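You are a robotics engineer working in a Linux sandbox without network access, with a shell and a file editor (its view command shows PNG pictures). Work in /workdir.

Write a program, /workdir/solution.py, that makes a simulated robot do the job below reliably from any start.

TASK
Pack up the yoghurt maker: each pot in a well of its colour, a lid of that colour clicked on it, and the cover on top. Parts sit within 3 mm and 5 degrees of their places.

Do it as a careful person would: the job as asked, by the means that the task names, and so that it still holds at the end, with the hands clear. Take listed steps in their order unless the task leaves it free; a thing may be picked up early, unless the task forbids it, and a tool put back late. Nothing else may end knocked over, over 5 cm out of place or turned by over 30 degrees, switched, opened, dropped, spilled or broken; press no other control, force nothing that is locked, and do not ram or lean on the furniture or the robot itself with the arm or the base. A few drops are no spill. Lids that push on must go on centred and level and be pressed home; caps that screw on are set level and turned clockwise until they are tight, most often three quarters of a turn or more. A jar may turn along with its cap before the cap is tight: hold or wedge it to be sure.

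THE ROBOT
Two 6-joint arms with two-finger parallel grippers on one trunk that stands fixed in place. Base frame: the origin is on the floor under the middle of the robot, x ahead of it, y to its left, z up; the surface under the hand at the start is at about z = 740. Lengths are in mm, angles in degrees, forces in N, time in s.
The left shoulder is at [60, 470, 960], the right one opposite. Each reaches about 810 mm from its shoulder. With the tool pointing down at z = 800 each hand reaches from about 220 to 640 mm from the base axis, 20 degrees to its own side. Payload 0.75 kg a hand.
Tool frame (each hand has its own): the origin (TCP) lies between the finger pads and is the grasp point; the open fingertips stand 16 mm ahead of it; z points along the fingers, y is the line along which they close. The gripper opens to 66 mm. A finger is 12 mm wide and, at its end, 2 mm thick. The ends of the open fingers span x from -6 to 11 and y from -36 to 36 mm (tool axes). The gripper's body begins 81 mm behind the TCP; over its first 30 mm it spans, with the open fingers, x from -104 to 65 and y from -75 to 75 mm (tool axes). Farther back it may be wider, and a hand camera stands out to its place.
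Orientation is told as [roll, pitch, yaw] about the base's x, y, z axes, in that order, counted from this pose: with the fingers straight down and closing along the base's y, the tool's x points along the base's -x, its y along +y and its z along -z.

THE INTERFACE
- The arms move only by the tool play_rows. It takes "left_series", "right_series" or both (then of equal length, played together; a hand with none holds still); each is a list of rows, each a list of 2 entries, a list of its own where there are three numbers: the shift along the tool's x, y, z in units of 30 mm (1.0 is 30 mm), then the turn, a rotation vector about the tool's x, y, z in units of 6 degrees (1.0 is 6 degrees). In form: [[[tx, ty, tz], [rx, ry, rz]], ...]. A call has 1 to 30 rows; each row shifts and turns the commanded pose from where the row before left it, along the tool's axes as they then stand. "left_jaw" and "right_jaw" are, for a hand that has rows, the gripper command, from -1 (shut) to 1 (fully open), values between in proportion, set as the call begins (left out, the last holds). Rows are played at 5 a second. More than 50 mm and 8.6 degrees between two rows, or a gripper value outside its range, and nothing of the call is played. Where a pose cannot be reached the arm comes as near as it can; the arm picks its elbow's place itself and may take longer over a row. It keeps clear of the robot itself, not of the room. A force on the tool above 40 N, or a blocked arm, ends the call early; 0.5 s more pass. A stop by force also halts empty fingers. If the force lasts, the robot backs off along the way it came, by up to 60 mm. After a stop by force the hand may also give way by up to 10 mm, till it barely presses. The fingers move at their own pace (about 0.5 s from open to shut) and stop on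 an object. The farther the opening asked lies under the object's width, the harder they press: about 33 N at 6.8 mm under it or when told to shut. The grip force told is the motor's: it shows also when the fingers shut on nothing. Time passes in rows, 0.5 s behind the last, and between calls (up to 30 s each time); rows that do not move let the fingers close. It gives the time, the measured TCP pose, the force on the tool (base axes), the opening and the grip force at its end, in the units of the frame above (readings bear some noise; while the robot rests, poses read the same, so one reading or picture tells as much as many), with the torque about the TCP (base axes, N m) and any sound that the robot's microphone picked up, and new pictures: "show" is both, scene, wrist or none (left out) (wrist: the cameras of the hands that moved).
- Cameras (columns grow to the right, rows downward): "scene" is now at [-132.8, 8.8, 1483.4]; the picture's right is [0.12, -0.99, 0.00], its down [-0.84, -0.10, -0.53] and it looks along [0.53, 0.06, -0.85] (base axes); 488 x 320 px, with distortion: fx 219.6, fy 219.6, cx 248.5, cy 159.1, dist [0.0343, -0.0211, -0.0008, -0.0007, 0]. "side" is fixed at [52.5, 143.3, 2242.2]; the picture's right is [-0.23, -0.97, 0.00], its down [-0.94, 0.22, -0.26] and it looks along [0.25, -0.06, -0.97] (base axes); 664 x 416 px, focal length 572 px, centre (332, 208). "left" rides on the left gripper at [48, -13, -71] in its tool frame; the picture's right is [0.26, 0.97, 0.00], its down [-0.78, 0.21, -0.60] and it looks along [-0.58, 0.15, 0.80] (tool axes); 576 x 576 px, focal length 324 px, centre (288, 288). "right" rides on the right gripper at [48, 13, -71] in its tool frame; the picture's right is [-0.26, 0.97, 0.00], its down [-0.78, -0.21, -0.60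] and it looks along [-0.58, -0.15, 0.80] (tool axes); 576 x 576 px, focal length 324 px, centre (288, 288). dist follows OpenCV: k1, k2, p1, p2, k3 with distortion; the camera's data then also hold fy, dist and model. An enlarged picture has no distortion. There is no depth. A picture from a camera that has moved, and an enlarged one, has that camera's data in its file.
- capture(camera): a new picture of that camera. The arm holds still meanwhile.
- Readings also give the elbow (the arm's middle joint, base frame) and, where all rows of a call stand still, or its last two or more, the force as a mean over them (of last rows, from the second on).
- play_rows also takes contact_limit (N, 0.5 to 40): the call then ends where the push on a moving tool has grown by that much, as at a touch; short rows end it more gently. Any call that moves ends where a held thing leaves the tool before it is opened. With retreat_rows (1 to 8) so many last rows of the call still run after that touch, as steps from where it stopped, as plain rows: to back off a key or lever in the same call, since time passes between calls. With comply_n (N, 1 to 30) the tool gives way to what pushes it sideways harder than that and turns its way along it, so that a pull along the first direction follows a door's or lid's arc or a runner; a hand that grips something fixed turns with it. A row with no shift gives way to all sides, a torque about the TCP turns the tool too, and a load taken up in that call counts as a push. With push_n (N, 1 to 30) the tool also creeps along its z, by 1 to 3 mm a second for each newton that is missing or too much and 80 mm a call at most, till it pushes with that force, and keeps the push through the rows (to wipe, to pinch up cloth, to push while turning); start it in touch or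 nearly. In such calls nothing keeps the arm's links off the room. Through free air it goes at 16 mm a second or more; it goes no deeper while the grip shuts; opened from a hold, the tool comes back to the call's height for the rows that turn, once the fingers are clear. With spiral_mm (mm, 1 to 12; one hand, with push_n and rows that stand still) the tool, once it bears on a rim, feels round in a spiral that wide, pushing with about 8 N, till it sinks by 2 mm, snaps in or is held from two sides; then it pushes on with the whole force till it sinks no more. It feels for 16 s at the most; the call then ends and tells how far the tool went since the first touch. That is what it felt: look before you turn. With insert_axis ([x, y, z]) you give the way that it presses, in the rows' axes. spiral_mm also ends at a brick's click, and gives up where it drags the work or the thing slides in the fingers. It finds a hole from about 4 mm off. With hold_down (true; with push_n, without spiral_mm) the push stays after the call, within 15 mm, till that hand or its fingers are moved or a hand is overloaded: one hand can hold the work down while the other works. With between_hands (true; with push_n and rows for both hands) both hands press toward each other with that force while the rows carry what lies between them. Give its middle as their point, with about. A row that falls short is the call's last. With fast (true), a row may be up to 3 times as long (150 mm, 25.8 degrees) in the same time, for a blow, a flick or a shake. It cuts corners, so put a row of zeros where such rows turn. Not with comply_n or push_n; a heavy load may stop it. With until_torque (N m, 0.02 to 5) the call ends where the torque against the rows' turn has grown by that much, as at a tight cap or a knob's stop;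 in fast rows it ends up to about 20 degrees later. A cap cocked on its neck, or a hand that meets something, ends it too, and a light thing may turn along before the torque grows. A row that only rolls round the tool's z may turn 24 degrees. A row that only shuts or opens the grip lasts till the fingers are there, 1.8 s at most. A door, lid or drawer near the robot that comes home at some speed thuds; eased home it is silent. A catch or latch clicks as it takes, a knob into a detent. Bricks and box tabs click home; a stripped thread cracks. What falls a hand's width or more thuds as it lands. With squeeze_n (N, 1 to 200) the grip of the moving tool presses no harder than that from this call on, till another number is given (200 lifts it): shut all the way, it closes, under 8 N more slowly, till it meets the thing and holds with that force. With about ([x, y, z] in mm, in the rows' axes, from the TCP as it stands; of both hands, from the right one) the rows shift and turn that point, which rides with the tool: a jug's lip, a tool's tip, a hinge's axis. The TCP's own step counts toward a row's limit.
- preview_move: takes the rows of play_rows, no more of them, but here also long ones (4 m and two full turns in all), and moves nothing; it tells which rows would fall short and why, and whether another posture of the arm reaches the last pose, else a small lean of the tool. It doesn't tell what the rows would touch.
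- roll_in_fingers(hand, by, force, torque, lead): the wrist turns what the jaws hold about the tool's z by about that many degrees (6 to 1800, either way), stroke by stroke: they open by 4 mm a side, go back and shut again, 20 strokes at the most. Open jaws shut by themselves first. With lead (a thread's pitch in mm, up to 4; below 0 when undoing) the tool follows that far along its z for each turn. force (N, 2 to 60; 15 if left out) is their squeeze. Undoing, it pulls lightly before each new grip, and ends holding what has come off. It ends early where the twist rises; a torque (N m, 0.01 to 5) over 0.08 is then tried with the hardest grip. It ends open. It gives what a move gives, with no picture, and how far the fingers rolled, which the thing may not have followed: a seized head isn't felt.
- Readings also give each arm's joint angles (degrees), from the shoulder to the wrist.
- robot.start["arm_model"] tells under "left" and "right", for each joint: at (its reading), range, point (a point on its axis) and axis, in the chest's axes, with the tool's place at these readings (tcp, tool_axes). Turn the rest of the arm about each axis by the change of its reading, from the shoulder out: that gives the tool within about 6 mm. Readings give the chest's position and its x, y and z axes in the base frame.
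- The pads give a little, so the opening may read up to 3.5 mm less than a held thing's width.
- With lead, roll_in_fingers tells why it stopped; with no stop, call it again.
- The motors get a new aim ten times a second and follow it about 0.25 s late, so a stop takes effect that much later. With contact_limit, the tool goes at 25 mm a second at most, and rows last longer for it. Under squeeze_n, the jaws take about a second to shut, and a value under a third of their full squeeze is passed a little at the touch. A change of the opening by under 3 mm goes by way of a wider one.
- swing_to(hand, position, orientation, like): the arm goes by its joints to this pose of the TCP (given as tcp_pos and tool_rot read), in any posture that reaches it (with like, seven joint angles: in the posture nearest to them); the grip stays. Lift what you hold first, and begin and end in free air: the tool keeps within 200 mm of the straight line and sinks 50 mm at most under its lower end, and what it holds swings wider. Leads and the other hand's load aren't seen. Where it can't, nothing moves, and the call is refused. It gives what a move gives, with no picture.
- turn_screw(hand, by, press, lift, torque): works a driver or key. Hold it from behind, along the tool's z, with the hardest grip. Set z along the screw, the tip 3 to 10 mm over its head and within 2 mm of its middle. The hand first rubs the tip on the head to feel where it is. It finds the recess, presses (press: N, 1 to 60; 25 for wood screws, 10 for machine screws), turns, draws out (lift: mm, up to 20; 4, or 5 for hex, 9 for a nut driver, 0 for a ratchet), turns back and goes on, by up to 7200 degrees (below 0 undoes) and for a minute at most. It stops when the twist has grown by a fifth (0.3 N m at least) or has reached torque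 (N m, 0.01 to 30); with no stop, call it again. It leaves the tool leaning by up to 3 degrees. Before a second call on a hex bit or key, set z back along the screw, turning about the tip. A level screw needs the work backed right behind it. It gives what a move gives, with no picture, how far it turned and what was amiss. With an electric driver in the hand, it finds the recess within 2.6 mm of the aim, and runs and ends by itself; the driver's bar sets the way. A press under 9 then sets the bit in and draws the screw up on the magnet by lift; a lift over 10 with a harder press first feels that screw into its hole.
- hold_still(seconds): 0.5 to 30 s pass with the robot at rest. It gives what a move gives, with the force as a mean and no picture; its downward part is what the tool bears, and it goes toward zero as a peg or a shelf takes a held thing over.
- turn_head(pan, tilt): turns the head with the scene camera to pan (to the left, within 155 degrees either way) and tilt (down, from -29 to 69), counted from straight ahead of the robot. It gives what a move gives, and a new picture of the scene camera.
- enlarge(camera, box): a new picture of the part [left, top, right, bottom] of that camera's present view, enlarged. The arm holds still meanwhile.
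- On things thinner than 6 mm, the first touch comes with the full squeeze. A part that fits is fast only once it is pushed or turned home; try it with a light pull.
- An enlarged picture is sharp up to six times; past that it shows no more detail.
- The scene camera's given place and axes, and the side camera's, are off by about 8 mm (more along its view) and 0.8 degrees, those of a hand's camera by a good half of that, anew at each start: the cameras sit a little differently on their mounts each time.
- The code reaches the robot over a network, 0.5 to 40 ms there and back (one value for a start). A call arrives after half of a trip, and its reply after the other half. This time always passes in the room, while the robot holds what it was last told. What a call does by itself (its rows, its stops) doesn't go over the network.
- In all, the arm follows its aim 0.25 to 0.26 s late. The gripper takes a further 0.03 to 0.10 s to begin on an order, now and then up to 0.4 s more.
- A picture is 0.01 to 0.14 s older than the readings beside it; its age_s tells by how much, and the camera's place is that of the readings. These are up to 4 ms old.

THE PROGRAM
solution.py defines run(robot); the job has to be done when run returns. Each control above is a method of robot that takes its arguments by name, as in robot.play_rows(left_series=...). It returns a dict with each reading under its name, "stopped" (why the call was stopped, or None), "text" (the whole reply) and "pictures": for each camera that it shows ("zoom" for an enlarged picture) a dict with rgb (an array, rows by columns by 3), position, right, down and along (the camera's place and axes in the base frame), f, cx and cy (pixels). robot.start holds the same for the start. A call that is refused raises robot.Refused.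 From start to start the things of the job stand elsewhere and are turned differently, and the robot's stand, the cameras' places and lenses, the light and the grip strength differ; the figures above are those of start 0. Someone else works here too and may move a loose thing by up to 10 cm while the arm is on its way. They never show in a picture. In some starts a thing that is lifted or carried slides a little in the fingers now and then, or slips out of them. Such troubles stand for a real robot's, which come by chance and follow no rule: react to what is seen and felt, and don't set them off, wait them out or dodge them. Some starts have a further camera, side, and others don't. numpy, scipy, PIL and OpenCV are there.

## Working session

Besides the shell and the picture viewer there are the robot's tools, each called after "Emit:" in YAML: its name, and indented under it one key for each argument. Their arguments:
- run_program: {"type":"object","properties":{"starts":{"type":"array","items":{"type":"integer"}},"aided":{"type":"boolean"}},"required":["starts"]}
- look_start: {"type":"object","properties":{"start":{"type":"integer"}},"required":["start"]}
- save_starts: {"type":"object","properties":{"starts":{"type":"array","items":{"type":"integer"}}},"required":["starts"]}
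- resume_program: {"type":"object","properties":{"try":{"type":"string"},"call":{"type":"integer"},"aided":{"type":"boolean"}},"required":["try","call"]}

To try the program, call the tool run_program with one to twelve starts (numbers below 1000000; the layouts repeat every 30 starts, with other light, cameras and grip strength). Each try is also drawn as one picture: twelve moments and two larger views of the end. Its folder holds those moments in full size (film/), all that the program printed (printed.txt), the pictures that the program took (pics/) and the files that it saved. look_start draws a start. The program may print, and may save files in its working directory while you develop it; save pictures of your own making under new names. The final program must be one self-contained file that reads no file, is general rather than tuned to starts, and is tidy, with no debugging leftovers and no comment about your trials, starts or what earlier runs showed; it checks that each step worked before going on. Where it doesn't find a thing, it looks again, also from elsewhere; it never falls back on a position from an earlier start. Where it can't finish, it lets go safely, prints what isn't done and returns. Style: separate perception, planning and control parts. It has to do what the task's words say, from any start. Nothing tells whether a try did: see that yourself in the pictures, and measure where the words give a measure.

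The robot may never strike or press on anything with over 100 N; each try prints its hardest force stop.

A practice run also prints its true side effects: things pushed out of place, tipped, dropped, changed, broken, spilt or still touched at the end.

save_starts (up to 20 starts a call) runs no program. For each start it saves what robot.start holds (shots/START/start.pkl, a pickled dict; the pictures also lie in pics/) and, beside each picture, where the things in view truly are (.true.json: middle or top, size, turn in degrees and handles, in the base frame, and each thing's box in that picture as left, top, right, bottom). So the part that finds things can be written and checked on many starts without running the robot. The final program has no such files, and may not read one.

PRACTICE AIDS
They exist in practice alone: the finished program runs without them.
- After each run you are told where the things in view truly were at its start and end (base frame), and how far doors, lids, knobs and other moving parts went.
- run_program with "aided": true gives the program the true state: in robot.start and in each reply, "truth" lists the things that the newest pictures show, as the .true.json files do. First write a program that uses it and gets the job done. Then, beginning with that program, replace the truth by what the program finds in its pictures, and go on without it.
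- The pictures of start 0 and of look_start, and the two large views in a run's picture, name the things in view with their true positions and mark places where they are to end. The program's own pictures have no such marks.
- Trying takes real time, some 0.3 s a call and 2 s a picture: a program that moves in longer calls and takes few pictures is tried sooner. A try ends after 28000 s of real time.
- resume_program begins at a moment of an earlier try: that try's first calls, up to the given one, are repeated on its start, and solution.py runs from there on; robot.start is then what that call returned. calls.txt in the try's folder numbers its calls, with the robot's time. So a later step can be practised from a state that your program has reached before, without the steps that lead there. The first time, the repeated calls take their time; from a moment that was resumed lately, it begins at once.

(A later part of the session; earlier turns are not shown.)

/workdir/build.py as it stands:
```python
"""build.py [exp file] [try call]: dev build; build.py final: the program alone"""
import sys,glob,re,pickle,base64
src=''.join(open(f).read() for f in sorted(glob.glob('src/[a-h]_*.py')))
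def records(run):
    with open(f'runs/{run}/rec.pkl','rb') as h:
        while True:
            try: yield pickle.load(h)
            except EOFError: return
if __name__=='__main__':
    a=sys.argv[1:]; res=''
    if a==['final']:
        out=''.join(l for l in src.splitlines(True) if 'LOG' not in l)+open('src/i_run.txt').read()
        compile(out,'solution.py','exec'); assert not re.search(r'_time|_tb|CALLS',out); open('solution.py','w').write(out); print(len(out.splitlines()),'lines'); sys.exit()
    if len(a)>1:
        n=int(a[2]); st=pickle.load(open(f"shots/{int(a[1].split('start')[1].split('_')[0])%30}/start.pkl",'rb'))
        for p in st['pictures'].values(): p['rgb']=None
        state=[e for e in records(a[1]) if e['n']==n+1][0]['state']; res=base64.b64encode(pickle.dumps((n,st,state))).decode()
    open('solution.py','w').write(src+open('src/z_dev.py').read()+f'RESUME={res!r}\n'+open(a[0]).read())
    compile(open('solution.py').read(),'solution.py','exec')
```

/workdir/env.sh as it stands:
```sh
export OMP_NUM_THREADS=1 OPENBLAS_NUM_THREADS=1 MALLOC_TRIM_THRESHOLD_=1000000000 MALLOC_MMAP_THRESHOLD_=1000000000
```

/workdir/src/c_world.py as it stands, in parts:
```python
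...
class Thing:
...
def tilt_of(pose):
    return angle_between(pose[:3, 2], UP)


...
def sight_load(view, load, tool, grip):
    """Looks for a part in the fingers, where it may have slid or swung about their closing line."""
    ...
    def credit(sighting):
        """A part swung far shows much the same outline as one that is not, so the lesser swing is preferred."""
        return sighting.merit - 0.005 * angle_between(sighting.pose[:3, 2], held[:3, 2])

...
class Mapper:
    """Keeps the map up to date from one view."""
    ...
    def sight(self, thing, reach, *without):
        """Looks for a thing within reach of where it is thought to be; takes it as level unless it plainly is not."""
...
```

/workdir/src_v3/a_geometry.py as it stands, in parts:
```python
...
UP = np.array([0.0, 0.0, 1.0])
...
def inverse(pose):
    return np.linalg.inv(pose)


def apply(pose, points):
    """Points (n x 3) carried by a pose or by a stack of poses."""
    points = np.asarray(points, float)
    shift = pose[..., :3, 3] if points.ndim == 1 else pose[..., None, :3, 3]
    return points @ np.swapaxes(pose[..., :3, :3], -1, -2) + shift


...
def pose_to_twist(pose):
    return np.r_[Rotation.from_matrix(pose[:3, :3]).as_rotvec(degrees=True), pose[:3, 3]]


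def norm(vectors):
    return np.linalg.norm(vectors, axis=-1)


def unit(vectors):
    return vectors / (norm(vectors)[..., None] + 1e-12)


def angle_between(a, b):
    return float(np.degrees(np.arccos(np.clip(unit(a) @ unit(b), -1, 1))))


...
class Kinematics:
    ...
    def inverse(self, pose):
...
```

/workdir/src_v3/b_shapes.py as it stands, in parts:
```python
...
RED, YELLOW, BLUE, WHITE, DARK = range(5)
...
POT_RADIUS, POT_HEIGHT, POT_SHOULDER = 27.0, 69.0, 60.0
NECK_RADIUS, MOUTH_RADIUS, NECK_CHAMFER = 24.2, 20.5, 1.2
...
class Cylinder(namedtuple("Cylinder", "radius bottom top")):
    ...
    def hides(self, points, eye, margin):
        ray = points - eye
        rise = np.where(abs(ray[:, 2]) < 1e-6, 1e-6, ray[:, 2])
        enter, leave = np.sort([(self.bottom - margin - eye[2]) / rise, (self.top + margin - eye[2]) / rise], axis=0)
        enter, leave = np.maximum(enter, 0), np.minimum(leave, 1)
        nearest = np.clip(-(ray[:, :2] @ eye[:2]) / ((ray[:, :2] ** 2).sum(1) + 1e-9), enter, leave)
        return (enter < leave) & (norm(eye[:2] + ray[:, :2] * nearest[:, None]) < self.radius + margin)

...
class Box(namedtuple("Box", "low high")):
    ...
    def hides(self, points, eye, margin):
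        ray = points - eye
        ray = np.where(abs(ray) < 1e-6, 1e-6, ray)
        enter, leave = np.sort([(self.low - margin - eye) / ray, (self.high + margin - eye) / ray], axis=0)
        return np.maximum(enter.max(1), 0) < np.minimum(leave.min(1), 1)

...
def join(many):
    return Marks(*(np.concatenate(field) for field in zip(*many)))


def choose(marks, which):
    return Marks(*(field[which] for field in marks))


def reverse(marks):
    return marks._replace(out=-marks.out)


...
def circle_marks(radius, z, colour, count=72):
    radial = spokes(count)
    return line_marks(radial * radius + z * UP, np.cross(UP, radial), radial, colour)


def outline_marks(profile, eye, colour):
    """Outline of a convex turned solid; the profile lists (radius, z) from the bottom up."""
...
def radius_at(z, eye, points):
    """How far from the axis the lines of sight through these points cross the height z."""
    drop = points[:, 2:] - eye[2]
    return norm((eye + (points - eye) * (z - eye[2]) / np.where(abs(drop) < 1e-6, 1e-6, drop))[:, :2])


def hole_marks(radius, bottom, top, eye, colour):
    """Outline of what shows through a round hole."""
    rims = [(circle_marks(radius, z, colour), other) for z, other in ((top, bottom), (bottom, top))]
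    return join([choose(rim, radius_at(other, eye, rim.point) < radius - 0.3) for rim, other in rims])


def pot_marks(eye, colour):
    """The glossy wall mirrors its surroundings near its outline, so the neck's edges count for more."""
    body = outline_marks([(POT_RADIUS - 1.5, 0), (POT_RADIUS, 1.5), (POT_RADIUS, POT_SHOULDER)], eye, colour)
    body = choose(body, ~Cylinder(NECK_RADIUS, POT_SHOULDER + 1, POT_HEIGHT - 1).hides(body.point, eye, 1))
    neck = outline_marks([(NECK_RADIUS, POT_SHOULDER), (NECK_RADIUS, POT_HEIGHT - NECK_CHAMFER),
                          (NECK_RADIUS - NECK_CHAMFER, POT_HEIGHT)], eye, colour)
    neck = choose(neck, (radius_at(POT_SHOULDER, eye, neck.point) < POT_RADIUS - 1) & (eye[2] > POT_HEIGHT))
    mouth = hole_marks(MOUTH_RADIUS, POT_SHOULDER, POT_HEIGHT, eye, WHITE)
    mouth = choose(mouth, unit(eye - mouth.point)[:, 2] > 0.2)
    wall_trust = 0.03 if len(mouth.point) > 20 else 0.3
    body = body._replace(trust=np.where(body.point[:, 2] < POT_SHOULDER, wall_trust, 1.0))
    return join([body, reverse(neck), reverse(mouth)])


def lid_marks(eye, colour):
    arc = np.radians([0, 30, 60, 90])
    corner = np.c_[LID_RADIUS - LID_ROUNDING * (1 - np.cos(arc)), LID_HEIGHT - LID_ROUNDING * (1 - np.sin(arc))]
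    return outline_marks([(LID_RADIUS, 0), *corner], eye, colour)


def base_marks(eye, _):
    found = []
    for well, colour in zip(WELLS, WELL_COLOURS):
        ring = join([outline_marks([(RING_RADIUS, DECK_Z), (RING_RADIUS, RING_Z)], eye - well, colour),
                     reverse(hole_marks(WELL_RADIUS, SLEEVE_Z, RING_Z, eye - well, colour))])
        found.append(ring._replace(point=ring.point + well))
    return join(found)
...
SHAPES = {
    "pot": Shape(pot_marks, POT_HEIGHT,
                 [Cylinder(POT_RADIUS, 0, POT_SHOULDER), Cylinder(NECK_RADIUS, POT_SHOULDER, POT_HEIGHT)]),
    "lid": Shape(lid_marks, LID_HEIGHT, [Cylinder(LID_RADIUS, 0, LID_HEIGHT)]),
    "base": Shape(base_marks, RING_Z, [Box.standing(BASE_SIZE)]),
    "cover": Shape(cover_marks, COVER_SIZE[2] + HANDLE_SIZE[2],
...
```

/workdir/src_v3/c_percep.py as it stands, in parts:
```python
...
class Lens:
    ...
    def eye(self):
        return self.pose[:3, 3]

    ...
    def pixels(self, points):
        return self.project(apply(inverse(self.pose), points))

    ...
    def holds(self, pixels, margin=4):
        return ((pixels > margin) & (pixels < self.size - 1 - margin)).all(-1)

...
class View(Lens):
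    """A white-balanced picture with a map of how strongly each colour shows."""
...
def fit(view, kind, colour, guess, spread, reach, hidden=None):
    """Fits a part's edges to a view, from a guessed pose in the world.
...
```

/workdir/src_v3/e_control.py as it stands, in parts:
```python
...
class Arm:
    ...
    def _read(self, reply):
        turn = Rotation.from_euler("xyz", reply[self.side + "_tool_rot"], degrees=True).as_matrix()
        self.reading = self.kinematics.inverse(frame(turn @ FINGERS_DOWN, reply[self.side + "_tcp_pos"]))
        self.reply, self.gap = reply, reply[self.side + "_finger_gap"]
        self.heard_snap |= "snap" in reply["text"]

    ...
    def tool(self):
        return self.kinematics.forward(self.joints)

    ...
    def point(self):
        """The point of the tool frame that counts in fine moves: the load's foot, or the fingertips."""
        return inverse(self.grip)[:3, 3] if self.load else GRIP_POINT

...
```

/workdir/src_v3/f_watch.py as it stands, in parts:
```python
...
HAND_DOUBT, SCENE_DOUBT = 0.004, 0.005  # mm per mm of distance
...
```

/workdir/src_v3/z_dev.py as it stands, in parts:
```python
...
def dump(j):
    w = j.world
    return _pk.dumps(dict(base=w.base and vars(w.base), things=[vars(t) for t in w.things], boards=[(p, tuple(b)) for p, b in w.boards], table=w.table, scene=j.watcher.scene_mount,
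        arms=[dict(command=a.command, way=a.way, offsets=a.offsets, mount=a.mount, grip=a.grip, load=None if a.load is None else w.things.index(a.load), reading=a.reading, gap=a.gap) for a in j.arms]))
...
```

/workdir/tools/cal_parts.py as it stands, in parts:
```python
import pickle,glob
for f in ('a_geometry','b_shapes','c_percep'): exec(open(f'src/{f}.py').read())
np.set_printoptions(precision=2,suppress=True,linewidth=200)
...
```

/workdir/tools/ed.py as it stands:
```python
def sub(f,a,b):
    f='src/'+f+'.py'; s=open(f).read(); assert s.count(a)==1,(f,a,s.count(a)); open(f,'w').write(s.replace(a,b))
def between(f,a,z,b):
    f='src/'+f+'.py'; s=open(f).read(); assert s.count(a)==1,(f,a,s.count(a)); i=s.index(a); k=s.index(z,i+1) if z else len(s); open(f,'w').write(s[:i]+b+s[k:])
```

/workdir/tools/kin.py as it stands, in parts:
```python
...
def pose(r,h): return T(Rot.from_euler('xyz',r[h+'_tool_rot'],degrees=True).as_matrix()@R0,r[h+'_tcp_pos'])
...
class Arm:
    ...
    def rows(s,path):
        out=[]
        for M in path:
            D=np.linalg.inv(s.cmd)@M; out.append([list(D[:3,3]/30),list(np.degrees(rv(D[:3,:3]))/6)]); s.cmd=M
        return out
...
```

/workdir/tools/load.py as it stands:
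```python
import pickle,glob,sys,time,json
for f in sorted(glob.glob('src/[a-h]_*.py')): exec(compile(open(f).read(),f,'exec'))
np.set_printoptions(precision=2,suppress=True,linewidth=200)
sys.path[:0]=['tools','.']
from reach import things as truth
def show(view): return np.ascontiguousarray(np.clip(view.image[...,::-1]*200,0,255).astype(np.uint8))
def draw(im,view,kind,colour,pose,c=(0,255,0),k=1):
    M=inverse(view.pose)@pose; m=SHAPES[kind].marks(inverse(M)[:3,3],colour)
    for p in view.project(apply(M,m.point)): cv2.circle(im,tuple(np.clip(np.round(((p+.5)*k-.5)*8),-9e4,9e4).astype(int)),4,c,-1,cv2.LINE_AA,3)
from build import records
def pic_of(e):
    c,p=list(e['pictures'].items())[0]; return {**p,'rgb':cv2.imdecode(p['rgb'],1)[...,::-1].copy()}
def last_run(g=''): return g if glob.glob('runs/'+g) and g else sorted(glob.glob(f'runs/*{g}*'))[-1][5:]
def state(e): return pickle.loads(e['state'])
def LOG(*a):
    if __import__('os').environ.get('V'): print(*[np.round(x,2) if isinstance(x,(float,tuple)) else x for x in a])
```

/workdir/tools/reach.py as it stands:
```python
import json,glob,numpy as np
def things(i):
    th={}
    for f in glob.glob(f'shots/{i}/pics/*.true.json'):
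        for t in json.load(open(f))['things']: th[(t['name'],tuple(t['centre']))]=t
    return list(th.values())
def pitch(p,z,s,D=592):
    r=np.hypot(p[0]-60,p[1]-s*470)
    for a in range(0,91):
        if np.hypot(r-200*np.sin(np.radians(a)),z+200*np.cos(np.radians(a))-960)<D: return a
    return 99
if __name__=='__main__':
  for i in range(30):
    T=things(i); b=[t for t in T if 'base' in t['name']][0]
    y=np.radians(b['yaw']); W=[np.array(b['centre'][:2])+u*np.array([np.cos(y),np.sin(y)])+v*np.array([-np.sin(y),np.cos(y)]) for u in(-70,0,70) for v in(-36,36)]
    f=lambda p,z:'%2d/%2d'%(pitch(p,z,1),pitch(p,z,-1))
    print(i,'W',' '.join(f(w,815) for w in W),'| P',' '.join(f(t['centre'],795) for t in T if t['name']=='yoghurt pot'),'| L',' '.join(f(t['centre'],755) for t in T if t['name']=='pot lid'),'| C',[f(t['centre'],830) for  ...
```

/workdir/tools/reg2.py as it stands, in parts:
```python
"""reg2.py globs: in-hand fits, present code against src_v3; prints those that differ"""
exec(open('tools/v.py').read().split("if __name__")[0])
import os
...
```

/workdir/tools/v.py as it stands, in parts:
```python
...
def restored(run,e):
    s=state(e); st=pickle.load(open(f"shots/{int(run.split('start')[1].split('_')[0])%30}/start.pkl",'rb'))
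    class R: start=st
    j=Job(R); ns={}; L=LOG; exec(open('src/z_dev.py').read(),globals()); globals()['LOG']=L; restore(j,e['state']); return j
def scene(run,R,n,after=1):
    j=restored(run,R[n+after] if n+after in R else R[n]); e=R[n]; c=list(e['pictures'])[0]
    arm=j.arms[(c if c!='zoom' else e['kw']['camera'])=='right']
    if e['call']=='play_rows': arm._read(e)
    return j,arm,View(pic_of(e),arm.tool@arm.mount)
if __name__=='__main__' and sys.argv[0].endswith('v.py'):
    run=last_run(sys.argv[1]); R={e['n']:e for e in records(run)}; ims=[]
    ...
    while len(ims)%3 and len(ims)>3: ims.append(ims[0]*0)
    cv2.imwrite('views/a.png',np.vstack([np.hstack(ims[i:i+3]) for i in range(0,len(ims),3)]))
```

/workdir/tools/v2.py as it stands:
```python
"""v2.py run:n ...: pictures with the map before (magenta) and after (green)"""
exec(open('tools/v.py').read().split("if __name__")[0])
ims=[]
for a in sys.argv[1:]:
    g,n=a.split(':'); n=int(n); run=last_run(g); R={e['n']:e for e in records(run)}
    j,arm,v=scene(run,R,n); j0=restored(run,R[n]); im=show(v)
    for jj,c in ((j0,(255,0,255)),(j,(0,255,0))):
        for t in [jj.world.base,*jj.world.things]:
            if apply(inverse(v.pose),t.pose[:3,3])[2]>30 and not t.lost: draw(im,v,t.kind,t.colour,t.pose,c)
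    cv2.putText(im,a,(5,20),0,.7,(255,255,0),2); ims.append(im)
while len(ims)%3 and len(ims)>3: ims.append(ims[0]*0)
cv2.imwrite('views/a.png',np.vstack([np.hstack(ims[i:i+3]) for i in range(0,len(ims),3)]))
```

```bash
cd /workdir && . ./env.sh && cat > tools/t10.py <<'E'
"""t10.py run:n: in-hand fit: prior magenta, present code green"""
exec(open('tools/v.py').read().split("if __name__")[0])
ims=[]
for a in sys.argv[1:]:
    g,n=a.split(':'); n=int(n); run=last_run(g); R={e['n']:e for e in records(run) if e['n']==n}
    j,arm,v=scene(run,R,n,0); s=sight_load(v,arm.load,arm.tool,arm.grip); im=show(v); raw=im.copy()
    draw(im,v,arm.load.kind,arm.load.colour,arm.tool@inverse(arm.grip),(255,0,255)); draw(im,v,arm.load.kind,arm.load.colour,s.pose)
    cv2.putText(raw,a,(130,60),0,.6,(255,255,0),2); ims.append(np.vstack([raw[40:400,120:460],im[40:400,120:460]]))
    print(a,pose_to_twist(arm.grip@inverse(arm.tool)@s.pose),np.round(s[2:],2),'pitch %.0f'%np.degrees(np.arctan2(-arm.grip[2,0],-arm.grip[2,2])))
cv2.imwrite('views/a.png',np.hstack(ims))
E
python tools/t10.py 032_start120:131 032_start121:178 031_start24:137 032_start120:153 032_start124:170
```

```text
032_start120:131 [ 1.39 -1.22  0.    6.97  0.49 -0.32] [0.91 0.67] pitch 39
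032_start121:178 [-1.53  7.12  0.13 -2.06 -0.53 -4.81] [0.96 0.61] pitch 40
031_start24:137 [ 0.42  0.02 -0.    2.23 -0.72 -1.75] [0.82 0.69] pitch 40
032_start120:153 [-1.5   8.21  0.13 -2.03 -0.81 -5.4 ] [0.96 0.66] pitch 39
032_start124:170 [-1.06 -1.33  0.    3.57 -0.85 -0.38] [0.84 0.68] pitch 50
```

View /workdir/views/a.png

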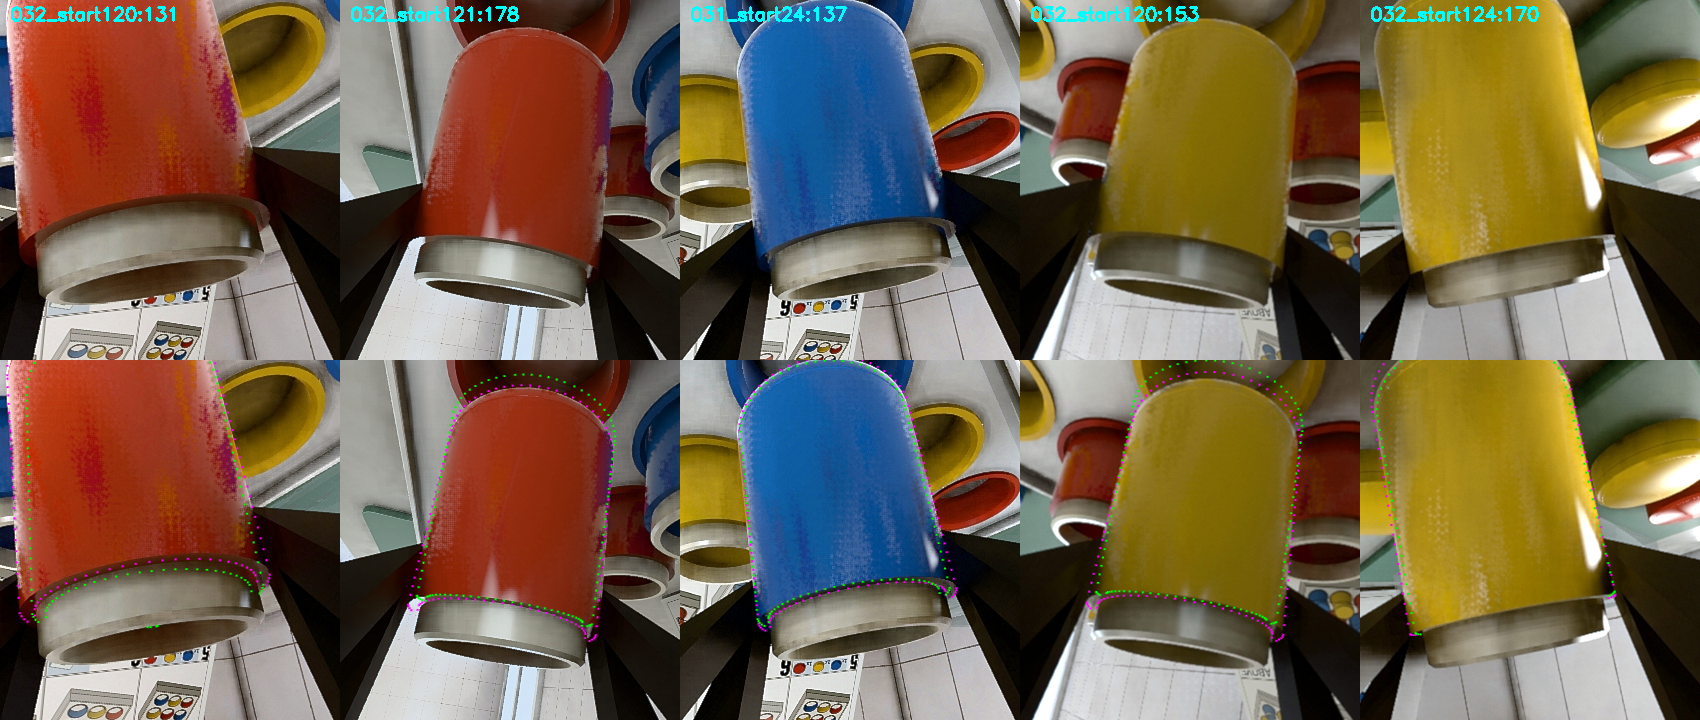

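```bash
cd /workdir && . ./env.sh && cat > tools/mk_ih.py <<'E'
"""collects in-hand looks at pots into views/ih.pkl"""
exec(open('tools/v.py').read().split("if __name__")[0])
import os
out=[]
for run in sorted(os.path.basename(p) for g in sys.argv[1:] for p in glob.glob('runs/'+g)):
    first=True
    for e in records(run):
        if 'state' not in e: continue
        if all(a['load'] is None for a in state(e)['arms']): first=True; continue
        if e['call']!='play_rows' or not e['pictures']: continue
        j=restored(run,e); arm=j.arms[list(e['pictures'])[0]=='right']
        if not arm.load or arm.load.kind!='pot': continue
        if first: grip=arm.grip
        arm._read(e); out.append(dict(name=f"{run[:3]}_{run[9:]}:{e['n']}",e={'pictures':e['pictures']},tool=arm.tool,mount=arm.mount,grip=grip,colour=arm.load.colour,first=first)); first=False
pickle.dump(out,open('views/ih.pkl','wb')); print(len(out))
E
python tools/mk_ih.py '025*' '031*' '032*'
cat > tools/t11.py <<'E'
exec(open('tools/v.py').read().split("if __name__")[0])
D=pickle.load(open('views/ih.pkl','rb')); rows=[]
for d in D:
    g=d['grip']; pitch=np.degrees(np.arctan2(-g[2,0],-g[2,2]))
    if not (28<abs(pitch)): continue
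    v=View(pic_of(d['e']),d['tool']@d['mount']); held=d['tool']@inverse(g)
    k=fit(v,'pot',d['colour'],held,[0.3,2,0.2,3,0.5,3],2.5); s=sight_load(v,Thing('pot',d['colour'],held,0),d['tool'],g)
    T=lambda s:pose_to_twist(inverse(held)@s.pose)[[1,3,5]]
    rows.append([pitch,k.support,*T(k),s.support,*T(s)])
    if norm(T(s))>3.5: print(d['name'],'p%.0f kept %.2f'%(pitch,k.support),T(k).round(1),'-> %.2f'%s.support,T(s).round(1))
R=np.array(rows)
for a,b in ((28,33),(33,38),(38,43),(43,90),(-90,-28)):
    m=(R[:,0]>a)&(R[:,0]<=b)
    if m.any(): print(a,b,m.sum(),'support',np.percentile(R[m,1],[10,50]).round(2),'median',np.median(R[m,2:5],0).round(1),'mad',np.median(abs(R[m,2:5]-np.median(R[m,2:5],0)),0).round(1))
E
python tools/t11.py
```

```text
555
025_12:234 p35 kept 0.31 [-0.1 -0.4  0.4] -> 0.91 [-4.1  3.7 -5.7]
025_12:236 p35 kept 0.28 [ 0.  -0.5  0.4] -> 0.92 [-4.   3.5 -5.7]
025_13:202 p-30 kept 0.37 [ 0.3 -0.5 -0.4] -> 0.62 [-6.2  5.1  6.7]
025_13:204 p-30 kept 0.48 [ 0.8 -1.   0.4] -> 0.55 [0.6 0.2 3.9]
025_13:220 p-30 kept 0.67 [-5.3  4.1 -0.5] -> 0.67 [-5.3  4.1 -0.5]
025_13:222 p-30 kept 0.66 [-5.1  3.9 -0.7] -> 0.66 [-5.1  3.9 -0.7]
025_13:231 p-30 kept 0.78 [-3.5  2.5  0. ] -> 0.78 [-3.5  2.5  0. ]
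025_19:73 p34 kept 0.37 [ 1.6 -2.4 -0.1] -> 0.71 [10.  -1.8 -5.8]
025_21:50 p44 kept 0.61 [-1.5  2.9 -0.3] -> 0.66 [ 2.7  3.6 -3.1]
025_21:214 p47 kept 0.63 [-1.5  2.8 -0.1] -> 0.66 [ 2.1  4.7 -3.6]
031_21:50 p44 kept 0.57 [-1.2  2.5 -0.5] -> 0.66 [ 1.3  6.5 -0.8]
031_21:230 p47 kept 0.62 [-0.9  2.3 -0.2] -> 0.87 [ 3.9  3.7 -3.7]
031_24:148 p40 kept 0.41 [ 0.9 -2.  -0.1] -> 0.80 [14.2 -9.2  3.7]
031_24:150 p40 kept 0.42 [-0.2 -1.   0.1] -> 0.64 [ 7.5 -6.6  3.8]
031_24:156 p40 kept 0.39 [ 0.2 -0.6  0.1] -> 0.55 [ 21.  -17.5   5.6]
031_24:158 p40 kept 0.30 [-0.8  0.6  0.5] -> 0.67 [ 20.1 -14.8   5.5]
031_24:167 p40 kept 0.20 [-0.1  1.3  0.5] -> 0.82 [ 24.6 -18.3   6.9]
031_46:235 p34 kept 0.63 [ 0.6 -1.4  0.4] -> 0.83 [ 0.5 -8.2  2.3]
032_120:131 p39 kept 0.62 [-0.8  1.5  0.7] -> 0.67 [-1.2  7.  -0.3]
032_120:153 p39 kept 0.43 [ 1.3  0.5 -1. ] -> 0.66 [ 8.2 -2.  -5.4]
032_120:155 p39 kept 0.43 [-0.1  0.8 -0.1] -> 0.61 [0.6 3.5 0.1]
032_120:198 p40 kept 0.50 [ 0.3  1.6 -1.7] -> 0.68 [ 9.4 -3.7 -6.5]
032_121:178 p40 kept 0.48 [ 0.3  2.1 -1.7] -> 0.61 [ 7.1 -2.1 -4.8]
032_124:170 p50 kept 0.53 [-0.6  1.9 -0.6] -> 0.68 [-1.3  3.6 -0.4]
032_126:257 p47 kept 0.62 [-1.6  1.9  0.1] -> 0.72 [ 7.7  1.  -2. ]
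032_29:176 p45 kept 0.56 [ 2.5 -2.  -0.9] -> 0.81 [ 0.7  3.5 -0.7]
28 33 48 support [0.88 0.94] median [-0.   0.3  0.1] mad [0.2 0.4 0.1]
33 38 45 support [0.61 0.86] median [0.  0.1 0.3] mad [0.2 0.4 0.2]
38 43 27 support [0.4  0.62] median [0.  0.4 0.2] mad [0.3 0.9 0.2]
43 90 21 support [0.57 0.65] median [-0.3  1.5 -0.3] mad [0.6 0.8 0.2]
-90 -28 10 support [0.47 0.64] median [-0.5  0.2  0.2] mad [1.2 1.1 0.6]
```

```bash
cd /workdir && . ./env.sh && cat > tools/t12.py <<'E'
exec(open('tools/v.py').read().split("if __name__")[0])
D=[d for d in pickle.load(open('views/ih.pkl','rb')) if np.degrees(np.arctan2(-d['grip'][2,0],-d['grip'][2,2]))>33 and d['name'][:6] not in ('025_12','031_24')]
V=[View(pic_of(d['e']),d['tool']@d['mount']) for d in D]
def make(rim,shoulder,top):
    def marks(eye,colour):
        m=pot_marks(eye,colour); el=unit(eye-POT_HEIGHT*UP)[2]
        if el>0.3: return m
        parts=[choose(m,m.colour!=WHITE)] if rim else [m]
        if shoulder and eye[2]>POT_SHOULDER:
            m=parts[0]; parts[0]=choose(m,~(abs(norm(m.point[:,:2])-NECK_RADIUS)<1.5))
            c=circle_marks(shoulder,POT_SHOULDER,colour); c=choose(c,(c.out*(eye-c.point)).sum(1)>5); parts.append(c._replace(out=c.out*0+UP))
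        if rim and el>0.06: parts.append(reverse(circle_marks(MOUTH_RADIUS,POT_HEIGHT,WHITE)))
        return join(parts)
    return marks
for cfg in [(0,0,0),(1,0,0),(0,27,0),(1,27,0)]:
    SHAPES['pot']=SHAPES['pot']._replace(marks=make(*cfg)); rows=[]
    for d,v in zip(D,V):
        g=d['grip']; held=d['tool']@inverse(g); k=fit(v,'pot',d['colour'],held,[0.3,2,0.2,3,0.5,3],2.5); s=sight_load(v,Thing('pot',d['colour'],held,0),d['tool'],g)
        T=lambda s:pose_to_twist(inverse(held)@s.pose)[[1,3,5]]
        rows.append([np.degrees(np.arctan2(-g[2,0],-g[2,2])),k.support,*T(k),norm(T(s))>3.5])
    R=np.array(rows); print(cfg)
    for a,b in ((33,38),(38,43),(43,90)):
        m=(R[:,0]>a)&(R[:,0]<=b); print('  ',a,b,m.sum(),'support',np.percentile(R[m,1],[10,50]).round(2),'median',np.median(R[m,2:5],0).round(1),'mad',np.median(abs(R[m,2:5]-np.median(R[m,2:5],0)),0).round(1),'jumps',R[m,5].sum())
E
python tools/t12.py
```

```text
(0, 0, 0)
   33 38 41 support [0.63 0.86] median [0.  0.1 0.3] mad [0.2 0.4 0.2] jumps 2.0
   38 43 20 support [0.48 0.64] median [0.  0.4 0.3] mad [0.3 0.6 0.2] jumps 5.0
   43 90 21 support [0.57 0.65] median [-0.3  1.5 -0.3] mad [0.6 0.8 0.2] jumps 7.0
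(1, 0, 0)
   33 38 41 support [0.66 0.77] median [0.1 0.1 0.3] mad [0.2 0.2 0.2] jumps 0.0
   38 43 20 support [0.64 0.7 ] median [-0.1  0.1  0.2] mad [0.1 0.3 0.1] jumps 1.0
   43 90 21 support [0.56 0.67] median [-0.2  1.4 -0.2] mad [0.5 0.7 0.4] jumps 5.0
(0, 27, 0)
   33 38 41 support [0.56 0.74] median [ 0.2 -0.4  0.4] mad [0.2 0.6 0.1] jumps 7.0
   38 43 20 support [0.52 0.63] median [0.1 0.3 0.3] mad [0.5 0.4 0.2] jumps 3.0
   43 90 21 support [0.75 0.8 ] median [-0.   1.2 -0. ] mad [0.6 0.5 0.2] jumps 1.0
(1, 27, 0)
   33 38 41 support [0.61 0.7 ] median [ 0.3 -0.8  0.4] mad [0.2 0.5 0.2] jumps 1.0
   38 43 20 support [0.61 0.7 ] median [-0.  -0.2  0.3] mad [0.2 0.5 0.1] jumps 1.0
   43 90 21 support [0.72 0.8 ] median [ 0.1  1.1 -0. ] mad [0.5 0.5 0.2] jumps 1.0
```

```bash
cd /workdir && . ./env.sh && python - <<'E'
import sys; sys.path.insert(0,'tools')
from ed import *
between('b_shapes','def pot_marks(','def lid_marks','''def pot_marks(eye, colour):
    """The glossy wall mirrors its surroundings near its outline, so the neck's edges count for more.

    Seen from low down, the shoulder only mirrors the neck, and the whole mouth is in shade.
    """
    elevation = unit(eye - POT_HEIGHT * UP)[2]
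    body = outline_marks([(POT_RADIUS - 1.5, 0), (POT_RADIUS, 1.5), (POT_RADIUS, POT_SHOULDER)], eye, colour)
    body = choose(body, ~Cylinder(NECK_RADIUS, POT_SHOULDER + 1, POT_HEIGHT - 1).hides(body.point, eye, 1))
    if elevation > 0.12:
        neck = outline_marks([(NECK_RADIUS, POT_SHOULDER), (NECK_RADIUS, POT_HEIGHT - NECK_CHAMFER),
                              (NECK_RADIUS - NECK_CHAMFER, POT_HEIGHT)], eye, colour)
        neck = reverse(choose(neck, radius_at(POT_SHOULDER, eye, neck.point) < POT_RADIUS - 1))
    else:
        neck = circle_marks(POT_RADIUS, POT_SHOULDER, colour)
        facing = (neck.out * (eye - neck.point)).sum(1) > 5
        neck = choose(neck._replace(out=0 * neck.out + UP), facing & (eye[2] > POT_SHOULDER))
    if elevation > 0.3:
        mouth = hole_marks(MOUTH_RADIUS, POT_SHOULDER, POT_HEIGHT, eye, WHITE)
    else:
        mouth = choose(circle_marks(MOUTH_RADIUS, POT_HEIGHT, WHITE), slice(None if elevation > 0.06 else 0))
    wall_trust = 0.03 if elevation > 0.3 else 0.3
    body = body._replace(trust=np.where(body.point[:, 2] < POT_SHOULDER, wall_trust, 1.0))
    return join([body, neck, reverse(mouth)])


''')
sub('c_world','''        """A part swung far shows much the same outline as one that is not, so the lesser swing is preferred."""
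        return sighting.merit - 0.005 * angle_between(sighting.pose[:3, 2], held[:3, 2])''','''        """Poses far apart may show much the same outline, so the lesser change is preferred."""
        change = pose_to_twist(inverse(held) @ sighting.pose)
        return sighting.merit - 0.005 * norm(change[:3]) - 0.01 * norm(change[3:])''')
E
python tools/t11.py; python - <<'E'
exec(open('tools/load.py').read())
for el in (10,15,17,18,20,25,30):
    eye=POT_HEIGHT*UP+85*np.array([np.cos(np.radians(el)),0,np.sin(np.radians(el))]); m=hole_marks(MOUTH_RADIUS, POT_SHOULDER, POT_HEIGHT, eye, WHITE); print(el,len(m.point),end=' | ')
E
```

```text
025_12:234 p35 kept 0.16 [-0.1 -0.3  0.4] -> 0.92 [-4.   3.5 -5.7]
025_12:236 p35 kept 0.27 [-0.6 -0.7  0.9] -> 0.93 [-4.   3.5 -5.7]
025_13:202 p-30 kept 0.37 [ 0.3 -0.5 -0.4] -> 0.62 [-6.2  5.1  6.7]
025_13:220 p-30 kept 0.67 [-5.3  4.1 -0.5] -> 0.67 [-5.3  4.1 -0.5]
025_13:222 p-30 kept 0.66 [-5.1  3.9 -0.7] -> 0.66 [-5.1  3.9 -0.7]
025_13:231 p-30 kept 0.78 [-3.5  2.5  0. ] -> 0.78 [-3.5  2.5  0. ]
031_24:148 p40 kept 0.17 [ 0.3 -1.5 -0.4] -> 0.76 [14.5 -9.4  3.7]
031_24:150 p40 kept 0.18 [-0.1 -1.1  0.1] -> 0.82 [14.  -6.8  3.4]
031_24:156 p40 kept 0.13 [ 1.4 -0.3 -0.8] -> 0.49 [ 11.1 -11.1   5. ]
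031_24:158 p40 kept 0.12 [-0.2  0.6 -0.1] -> 0.67 [ 20.1 -14.8   5.5]
031_24:167 p40 kept 0.32 [ 1.4 -2.5  0.3] -> 0.82 [ 24.6 -18.3   6.9]
032_124:170 p50 kept 0.64 [ 0.5  0.9 -0. ] -> 0.77 [ 1.9  4.  -1. ]
28 33 48 support [0.77 0.93] median [-0.   0.4  0.1] mad [0.2 0.4 0.1]
33 38 45 support [0.62 0.72] median [-0.   0.3  0.2] mad [0.2 0.5 0.2]
38 43 27 support [0.17 0.68] median [-0.1  0.2  0.2] mad [0.1 0.4 0.1]
43 90 21 support [0.72 0.79] median [ 0.1  1.1 -0. ] mad [0.5 0.6 0.2]
-90 -28 10 support [0.47 0.64] median [-0.5  0.2  0.2] mad [1.2 1.1 0.6]
10 12 | 15 38 | 17 42 | 18 44 | 20 48 | 25 52 | 30 54 | 
```

```bash
cd /workdir && . ./env.sh && cat > tools/reg3.py <<'E'
"""fallen pots and low views of pots: support with old and new marks"""
exec(open('tools/v.py').read().split("if __name__")[0])
import os
new=pot_marks; s=open('src_v3/b_shapes.py').read(); exec(s[s.index('def pot_marks('):s.index('def lid_marks')]); old=pot_marks
for run in sorted(os.path.basename(p) for g in sys.argv[1:] for p in glob.glob('runs/'+g)):
    R={e['n']:e for e in records(run)}; out=[]
    for n,e in R.items():
        if e['call']!='play_rows' or not e['pictures'] or n+1 not in R: continue
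        if not any(t['kind']=='pot' and tilt_of(t['pose'])>45 and not t['lost'] and not t['held'] for t in state(R[n+1])['things']): continue
        j,arm,v=scene(run,R,n,1); m=Mapper(j.world,v,HAND_DOUBT,arm.solids)
        for t in j.world.things:
            if t.kind=='pot' and t.fallen and not t.lost and not t.held and v.holds(v.pixels(t.middle)):
                r=[]
                for f in (old,new): SHAPES['pot']=SHAPES['pot']._replace(marks=f); r.append(m.sight(t,6))
                out.append('%d el%.2f %.2f>%.2f d%.1f'%(n,unit(apply(inverse(t.pose),v.eye)-69*UP)[2],r[0].support,r[1].support,norm(r[0].pose[:3,3]-r[1].pose[:3,3])))
    if out: print(run,*out[:14],sep=' | ',flush=True)
E
timeout 550 python tools/reg3.py '02[0-9]*' '031*' '032*'
```

```text
023_start11 | 62 el0.57 0.92>0.92 d0.0 | 64 el-0.19 0.97>0.97 d0.0 | 66 el0.26 0.80>0.91 d3.5 | 68 el-0.55 0.70>0.70 d0.0 | 70 el-0.07 0.95>0.95 d0.0 | 72 el-0.29 0.91>0.91 d0.0 | 74 el0.11 0.91>0.57 d1.0 | 76 el-0.65 0.84>0.84 d0.0 | 84 el-0.94 0.27>0.27 d0.0 | 93 el-0.88 0.38>0.38 d0.0 | 96 el0.06 0.98>0.98 d0.0 | 100 el-0.27 0.93>0.93 d0.0 | 112 el-0.30 0.66>0.66 d0.0 | 114 el-0.08 0.96>0.96 d0.0
024_start11 | 64 el0.55 0.94>0.94 d0.0 | 66 el-0.18 0.97>0.97 d0.0 | 68 el0.26 0.76>0.93 d3.0 | 70 el-0.53 0.68>0.68 d0.0 | 72 el-0.06 0.90>0.90 d0.0 | 74 el-0.27 0.86>0.86 d0.0 | 76 el-0.64 0.86>0.86 d0.0 | 85 el-0.94 0.00>0.00 d0.0 | 94 el-0.89 0.28>0.28 d0.0 | 100 el-0.34 0.89>0.89 d0.0 | 102 el-0.09 0.91>0.91 d0.0 | 104 el-0.61 0.55>0.55 d0.0 | 106 el-0.21 0.73>0.73 d0.0 | 108 el-0.48 0.73>0.73 d0.0
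025_start21 | 99 el-1.00 0.49>0.49 d0.0 | 102 el-1.00 0.45>0.45 d0.0Traceback (most recent call last):
  File "/workdir/tools/reg3.py", line 6, in <module>
    R={e['n']:e for e in records(run)}; out=[]
                         ~~~~~~~^^^^^
  File "/workdir/build.py", line 5, in records
    with open(f'runs/{run}/rec.pkl','rb') as h:
         ~~~~^^^^^^^^^^^^^^^^^^^^^^^^^^^^
FileNotFoundError: [Errno 2] No such file or directory: 'runs/027_start16/rec.pkl'
```

```bash
cd /workdir && . ./env.sh && python - <<'E'
import sys; sys.path.insert(0,'tools')
from ed import *
between('b_shapes','''    if elevation > 0.12:''','def lid_marks','''    body = body._replace(trust=np.where(body.point[:, 2] < POT_SHOULDER, 0.03 if elevation > 0.3 else 0.3, 1.0))
    if elevation < 0.12:
        rim = circle_marks(POT_RADIUS, POT_SHOULDER, colour)
        facing = ((rim.out * (eye - rim.point)).sum(1) > 5) & (eye[2] > POT_SHOULDER)
        return join([body, choose(rim._replace(out=0 * rim.out + UP), facing)])
    neck = outline_marks([(NECK_RADIUS, POT_SHOULDER), (NECK_RADIUS, POT_HEIGHT - NECK_CHAMFER),
                          (NECK_RADIUS - NECK_CHAMFER, POT_HEIGHT)], eye, colour)
    neck = choose(neck, radius_at(POT_SHOULDER, eye, neck.point) < POT_RADIUS - 1)
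    mouth = (hole_marks(MOUTH_RADIUS, POT_SHOULDER, POT_HEIGHT, eye, WHITE) if elevation > 0.3
             else circle_marks(MOUTH_RADIUS, POT_HEIGHT, WHITE))
    return join([body, reverse(neck), reverse(mouth)])


''')
E
python tools/t11.py | tail -9;  timeout 400 python tools/reg3.py '02[3-5]*' '031*' '032*' | tr '|' '\n' | awk '{split($3,a,">"); if (a[1]!=a[2]) print}'
```

```text
031_24:150 p40 kept 0.18 [-0.1 -1.1  0.1] -> 0.82 [14.  -6.8  3.4]
031_24:158 p40 kept 0.12 [-0.2  0.6 -0.1] -> 0.67 [ 20.1 -14.8   5.5]
031_24:167 p40 kept 0.30 [ 0.9 -2.7  0.9] -> 0.82 [ 24.6 -18.3   6.9]
032_124:170 p50 kept 0.64 [ 0.5  0.9 -0. ] -> 0.77 [ 1.9  4.  -1. ]
28 33 48 support [0.77 0.93] median [-0.   0.4  0.1] mad [0.2 0.4 0.1]
33 38 45 support [0.62 0.72] median [-0.   0.3  0.2] mad [0.2 0.5 0.2]
38 43 27 support [0.25 0.67] median [-0.1  0.4  0.2] mad [0.2 0.4 0.1]
43 90 21 support [0.75 0.8 ] median [ 0.1  1.4 -0. ] mad [0.6 0.7 0.2]
-90 -28 10 support [0.47 0.64] median [-0.5  0.2  0.2] mad [1.2 1.1 0.6]
 66 el0.26 0.80>0.91 d3.5 
 74 el0.11 0.91>0.71 d1.6 
 68 el0.26 0.76>0.93 d3.0 
```

```bash
cd /workdir && . ./env.sh && ./L 032_start126 200 | grep -v rival | sed -n '/^19[0-9] MOVE\|^20[0-9] MOVE\|^221/,/^275/p' | head -50; python tools/v2.py 032_start126:223 032_start126:233 032_start126:245
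```

```text
200 MOVE right yellow pot None ([410. -80. 748.] 0.00) 7.79 25.00
203   look 0.3s 3 yellow pot [-1.6 -3.3  1. ]
206   look 0.3s 2 yellow pot [0.  0.2 0.3]
209   gap 52.90 [-0.47  0.   -1.24] [572.49 -61.29 748.04] 0.03
211   in hand [-0.01  0.27 -0.    0.54 -0.52  0.38] (0.90 0.98) 52.90
211   look 0.1s 0
213   settled 1 [ 0.46 -0.39  0.16]
221   look 0.6s 5 yellow pot [-0.4 -0.9 -0.8]
221 MOVE left yellow pot 4 False 2.34 20.00
224   look 0.4s 3 yellow pot [ 0.4 -2.   1.6]
227   look 0.2s 2 yellow pot [0.1 0.4 0.6]
231   gap 52.60 [ 0.04 -2.98  1.64] [409.66 -83.42 749.46] 0.04
233   in hand [-0.2  -0.37  0.    1.53  0.21 -0.07] (0.92 0.95) 52.60
233   look 0.3s 1 LOST red pot base [-0.1  0.8 -0.8]
235   in hand [-0.06 -0.04  0.    0.07 -0.07 -0.02] (0.92 0.99) 52.60
235   look 0.4s 1 LOST red pot base [0.3 0.2 0.1]
236   settled 0 [ 0.31  0.02 -0.46]
237   enter [-0.13 -0.46 15.28]
238   floor [ 0.89 -0.9   0.15]
243   look 24.2s 2 LOST red pot yellow pot [-0.8 -0.5 -1. ]
243   left [ 0.01  0.1  43.35  0.65  0.68 -0.46] True
245   look 0.6s 3
245 MOVE left red pot None ([410. 370. 748.] 0.00) 12.10 47.50
247   look 0.2s 1 red pot [0.5 1.4 0.7] tilt 11
250   look 0.2s 1 red pot [0.1 0.7 0.4] tilt 11
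255   gap 52.90 [-0.92  1.   -0.21] [614.85  14.28 746.01] 10.53
257   in hand [ 1.82  8.03 -0.16  0.79  1.37 -1.71] (0.95 0.70) 53.10
257   look 0.2s 0
259   settled 1 [-0.71  0.42  0.23]
267   look 0.4s 3 red pot [ 1.3 -0.4 -3.9]
267 MOVE left red pot 5 False 0.43 -0.00
269   look 0.5s 3 red pot [ 0.3 -3.4  1.8]
272   look 0.5s 3 red pot [-0.2  0.9  0.5]
276   gap 53.20 [ 0.97 -0.05 -0.19] [411.56 368.51 747.68] 0.03
278   in hand [-0.4  -0.38  0.    0.12  0.23 -0.08] (0.95 0.96) 53.20
278   look 0.3s 1 base [-0.2 -0.1  0.2]
280   in hand [-0.35  0.    0.   -0.03 -0.38  0.05] (0.95 0.96) 53.20
280   look 0.2s 1 base [-0.2 -0.3  0.5]
283   settled 2 [ 0.28  0.59 -0.2 ]
284   enter [ 0.64  0.1  15.47]
285   floor [ 0.02 -0.45 -0.28]
290   look 0.4s 3 red pot [-0.7 -0.3 -0.7]
290   left [-0.01  0.07 42.82  0.68 -0.18 -0.71] True
290 MOVE left yellow lid 0 False 2.07 7.00
292   look 0.4s 2 yellow lid [0.6 1.6 0.3]
295   look 0.2s 1 yellow lid [0.3 0.5 0.4]
299   gap 55.50 [ 0.12 -1.13  0.58] [314.68 208.99 740.06] 0.03
301   in hand [-0.2   0.07  0.   -0.11  0.32  0.2 ] (0.83 0.91) 55.50
301   look 0.3s 1 base [ 1.1 -1.7  0.2]
303   in hand [-0.1   0.07 -0.   -0.05  0.01  0.05] (0.83 0.91) 55.50Traceback (most recent call last):
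  File "/workdir/tools/v2.py", line 6, in <module>
    j,arm,v=scene(run,R,n); j0=restored(run,R[n]); im=show(v)
            ~~~~~^^^^^^^^^
  File "<string>", line 8, in scene
IndexError: list index out of range
```

View /workdir/views/a.png

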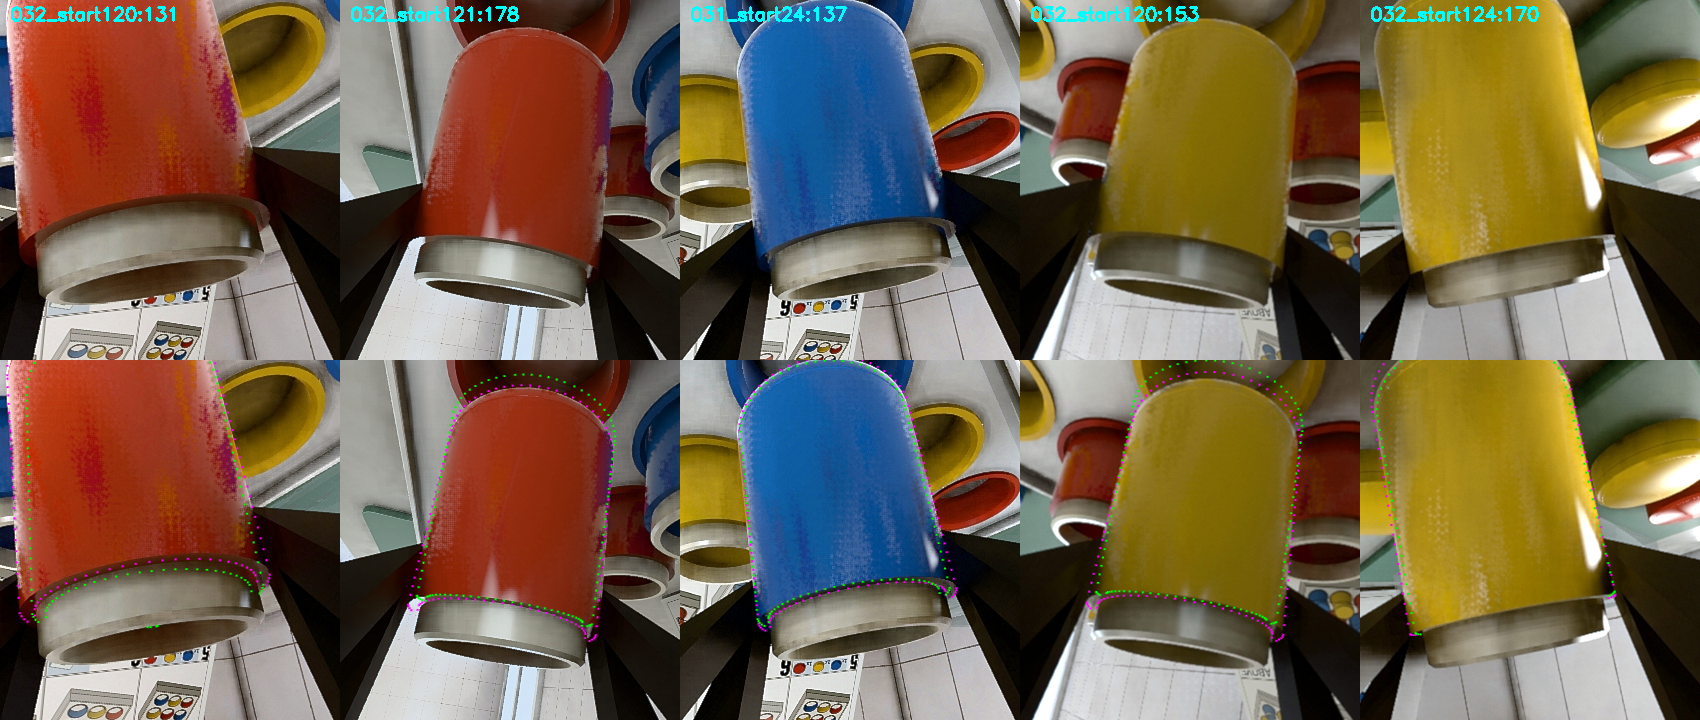

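```bash
cd /workdir && . ./env.sh && python tools/v2.py 032_start126:233 032_start126:243 032_start126:245 && V=1 python tools/look.py 032_start126:243 032_start126:233 032_start120:390 032_start120:393 | cut -c1-200; python tools/v2.py 032_start126:233 032_start126:243 032_start126:245
```

```text
032_start126:243 0.3s | red pot  [616.  13. 745.] tilt 10
032_start126:233 0.4s
032_start120:390 0.2s | blue lid  [352. 327. 748.] tilt 0
032_start120:393 0.2s
```

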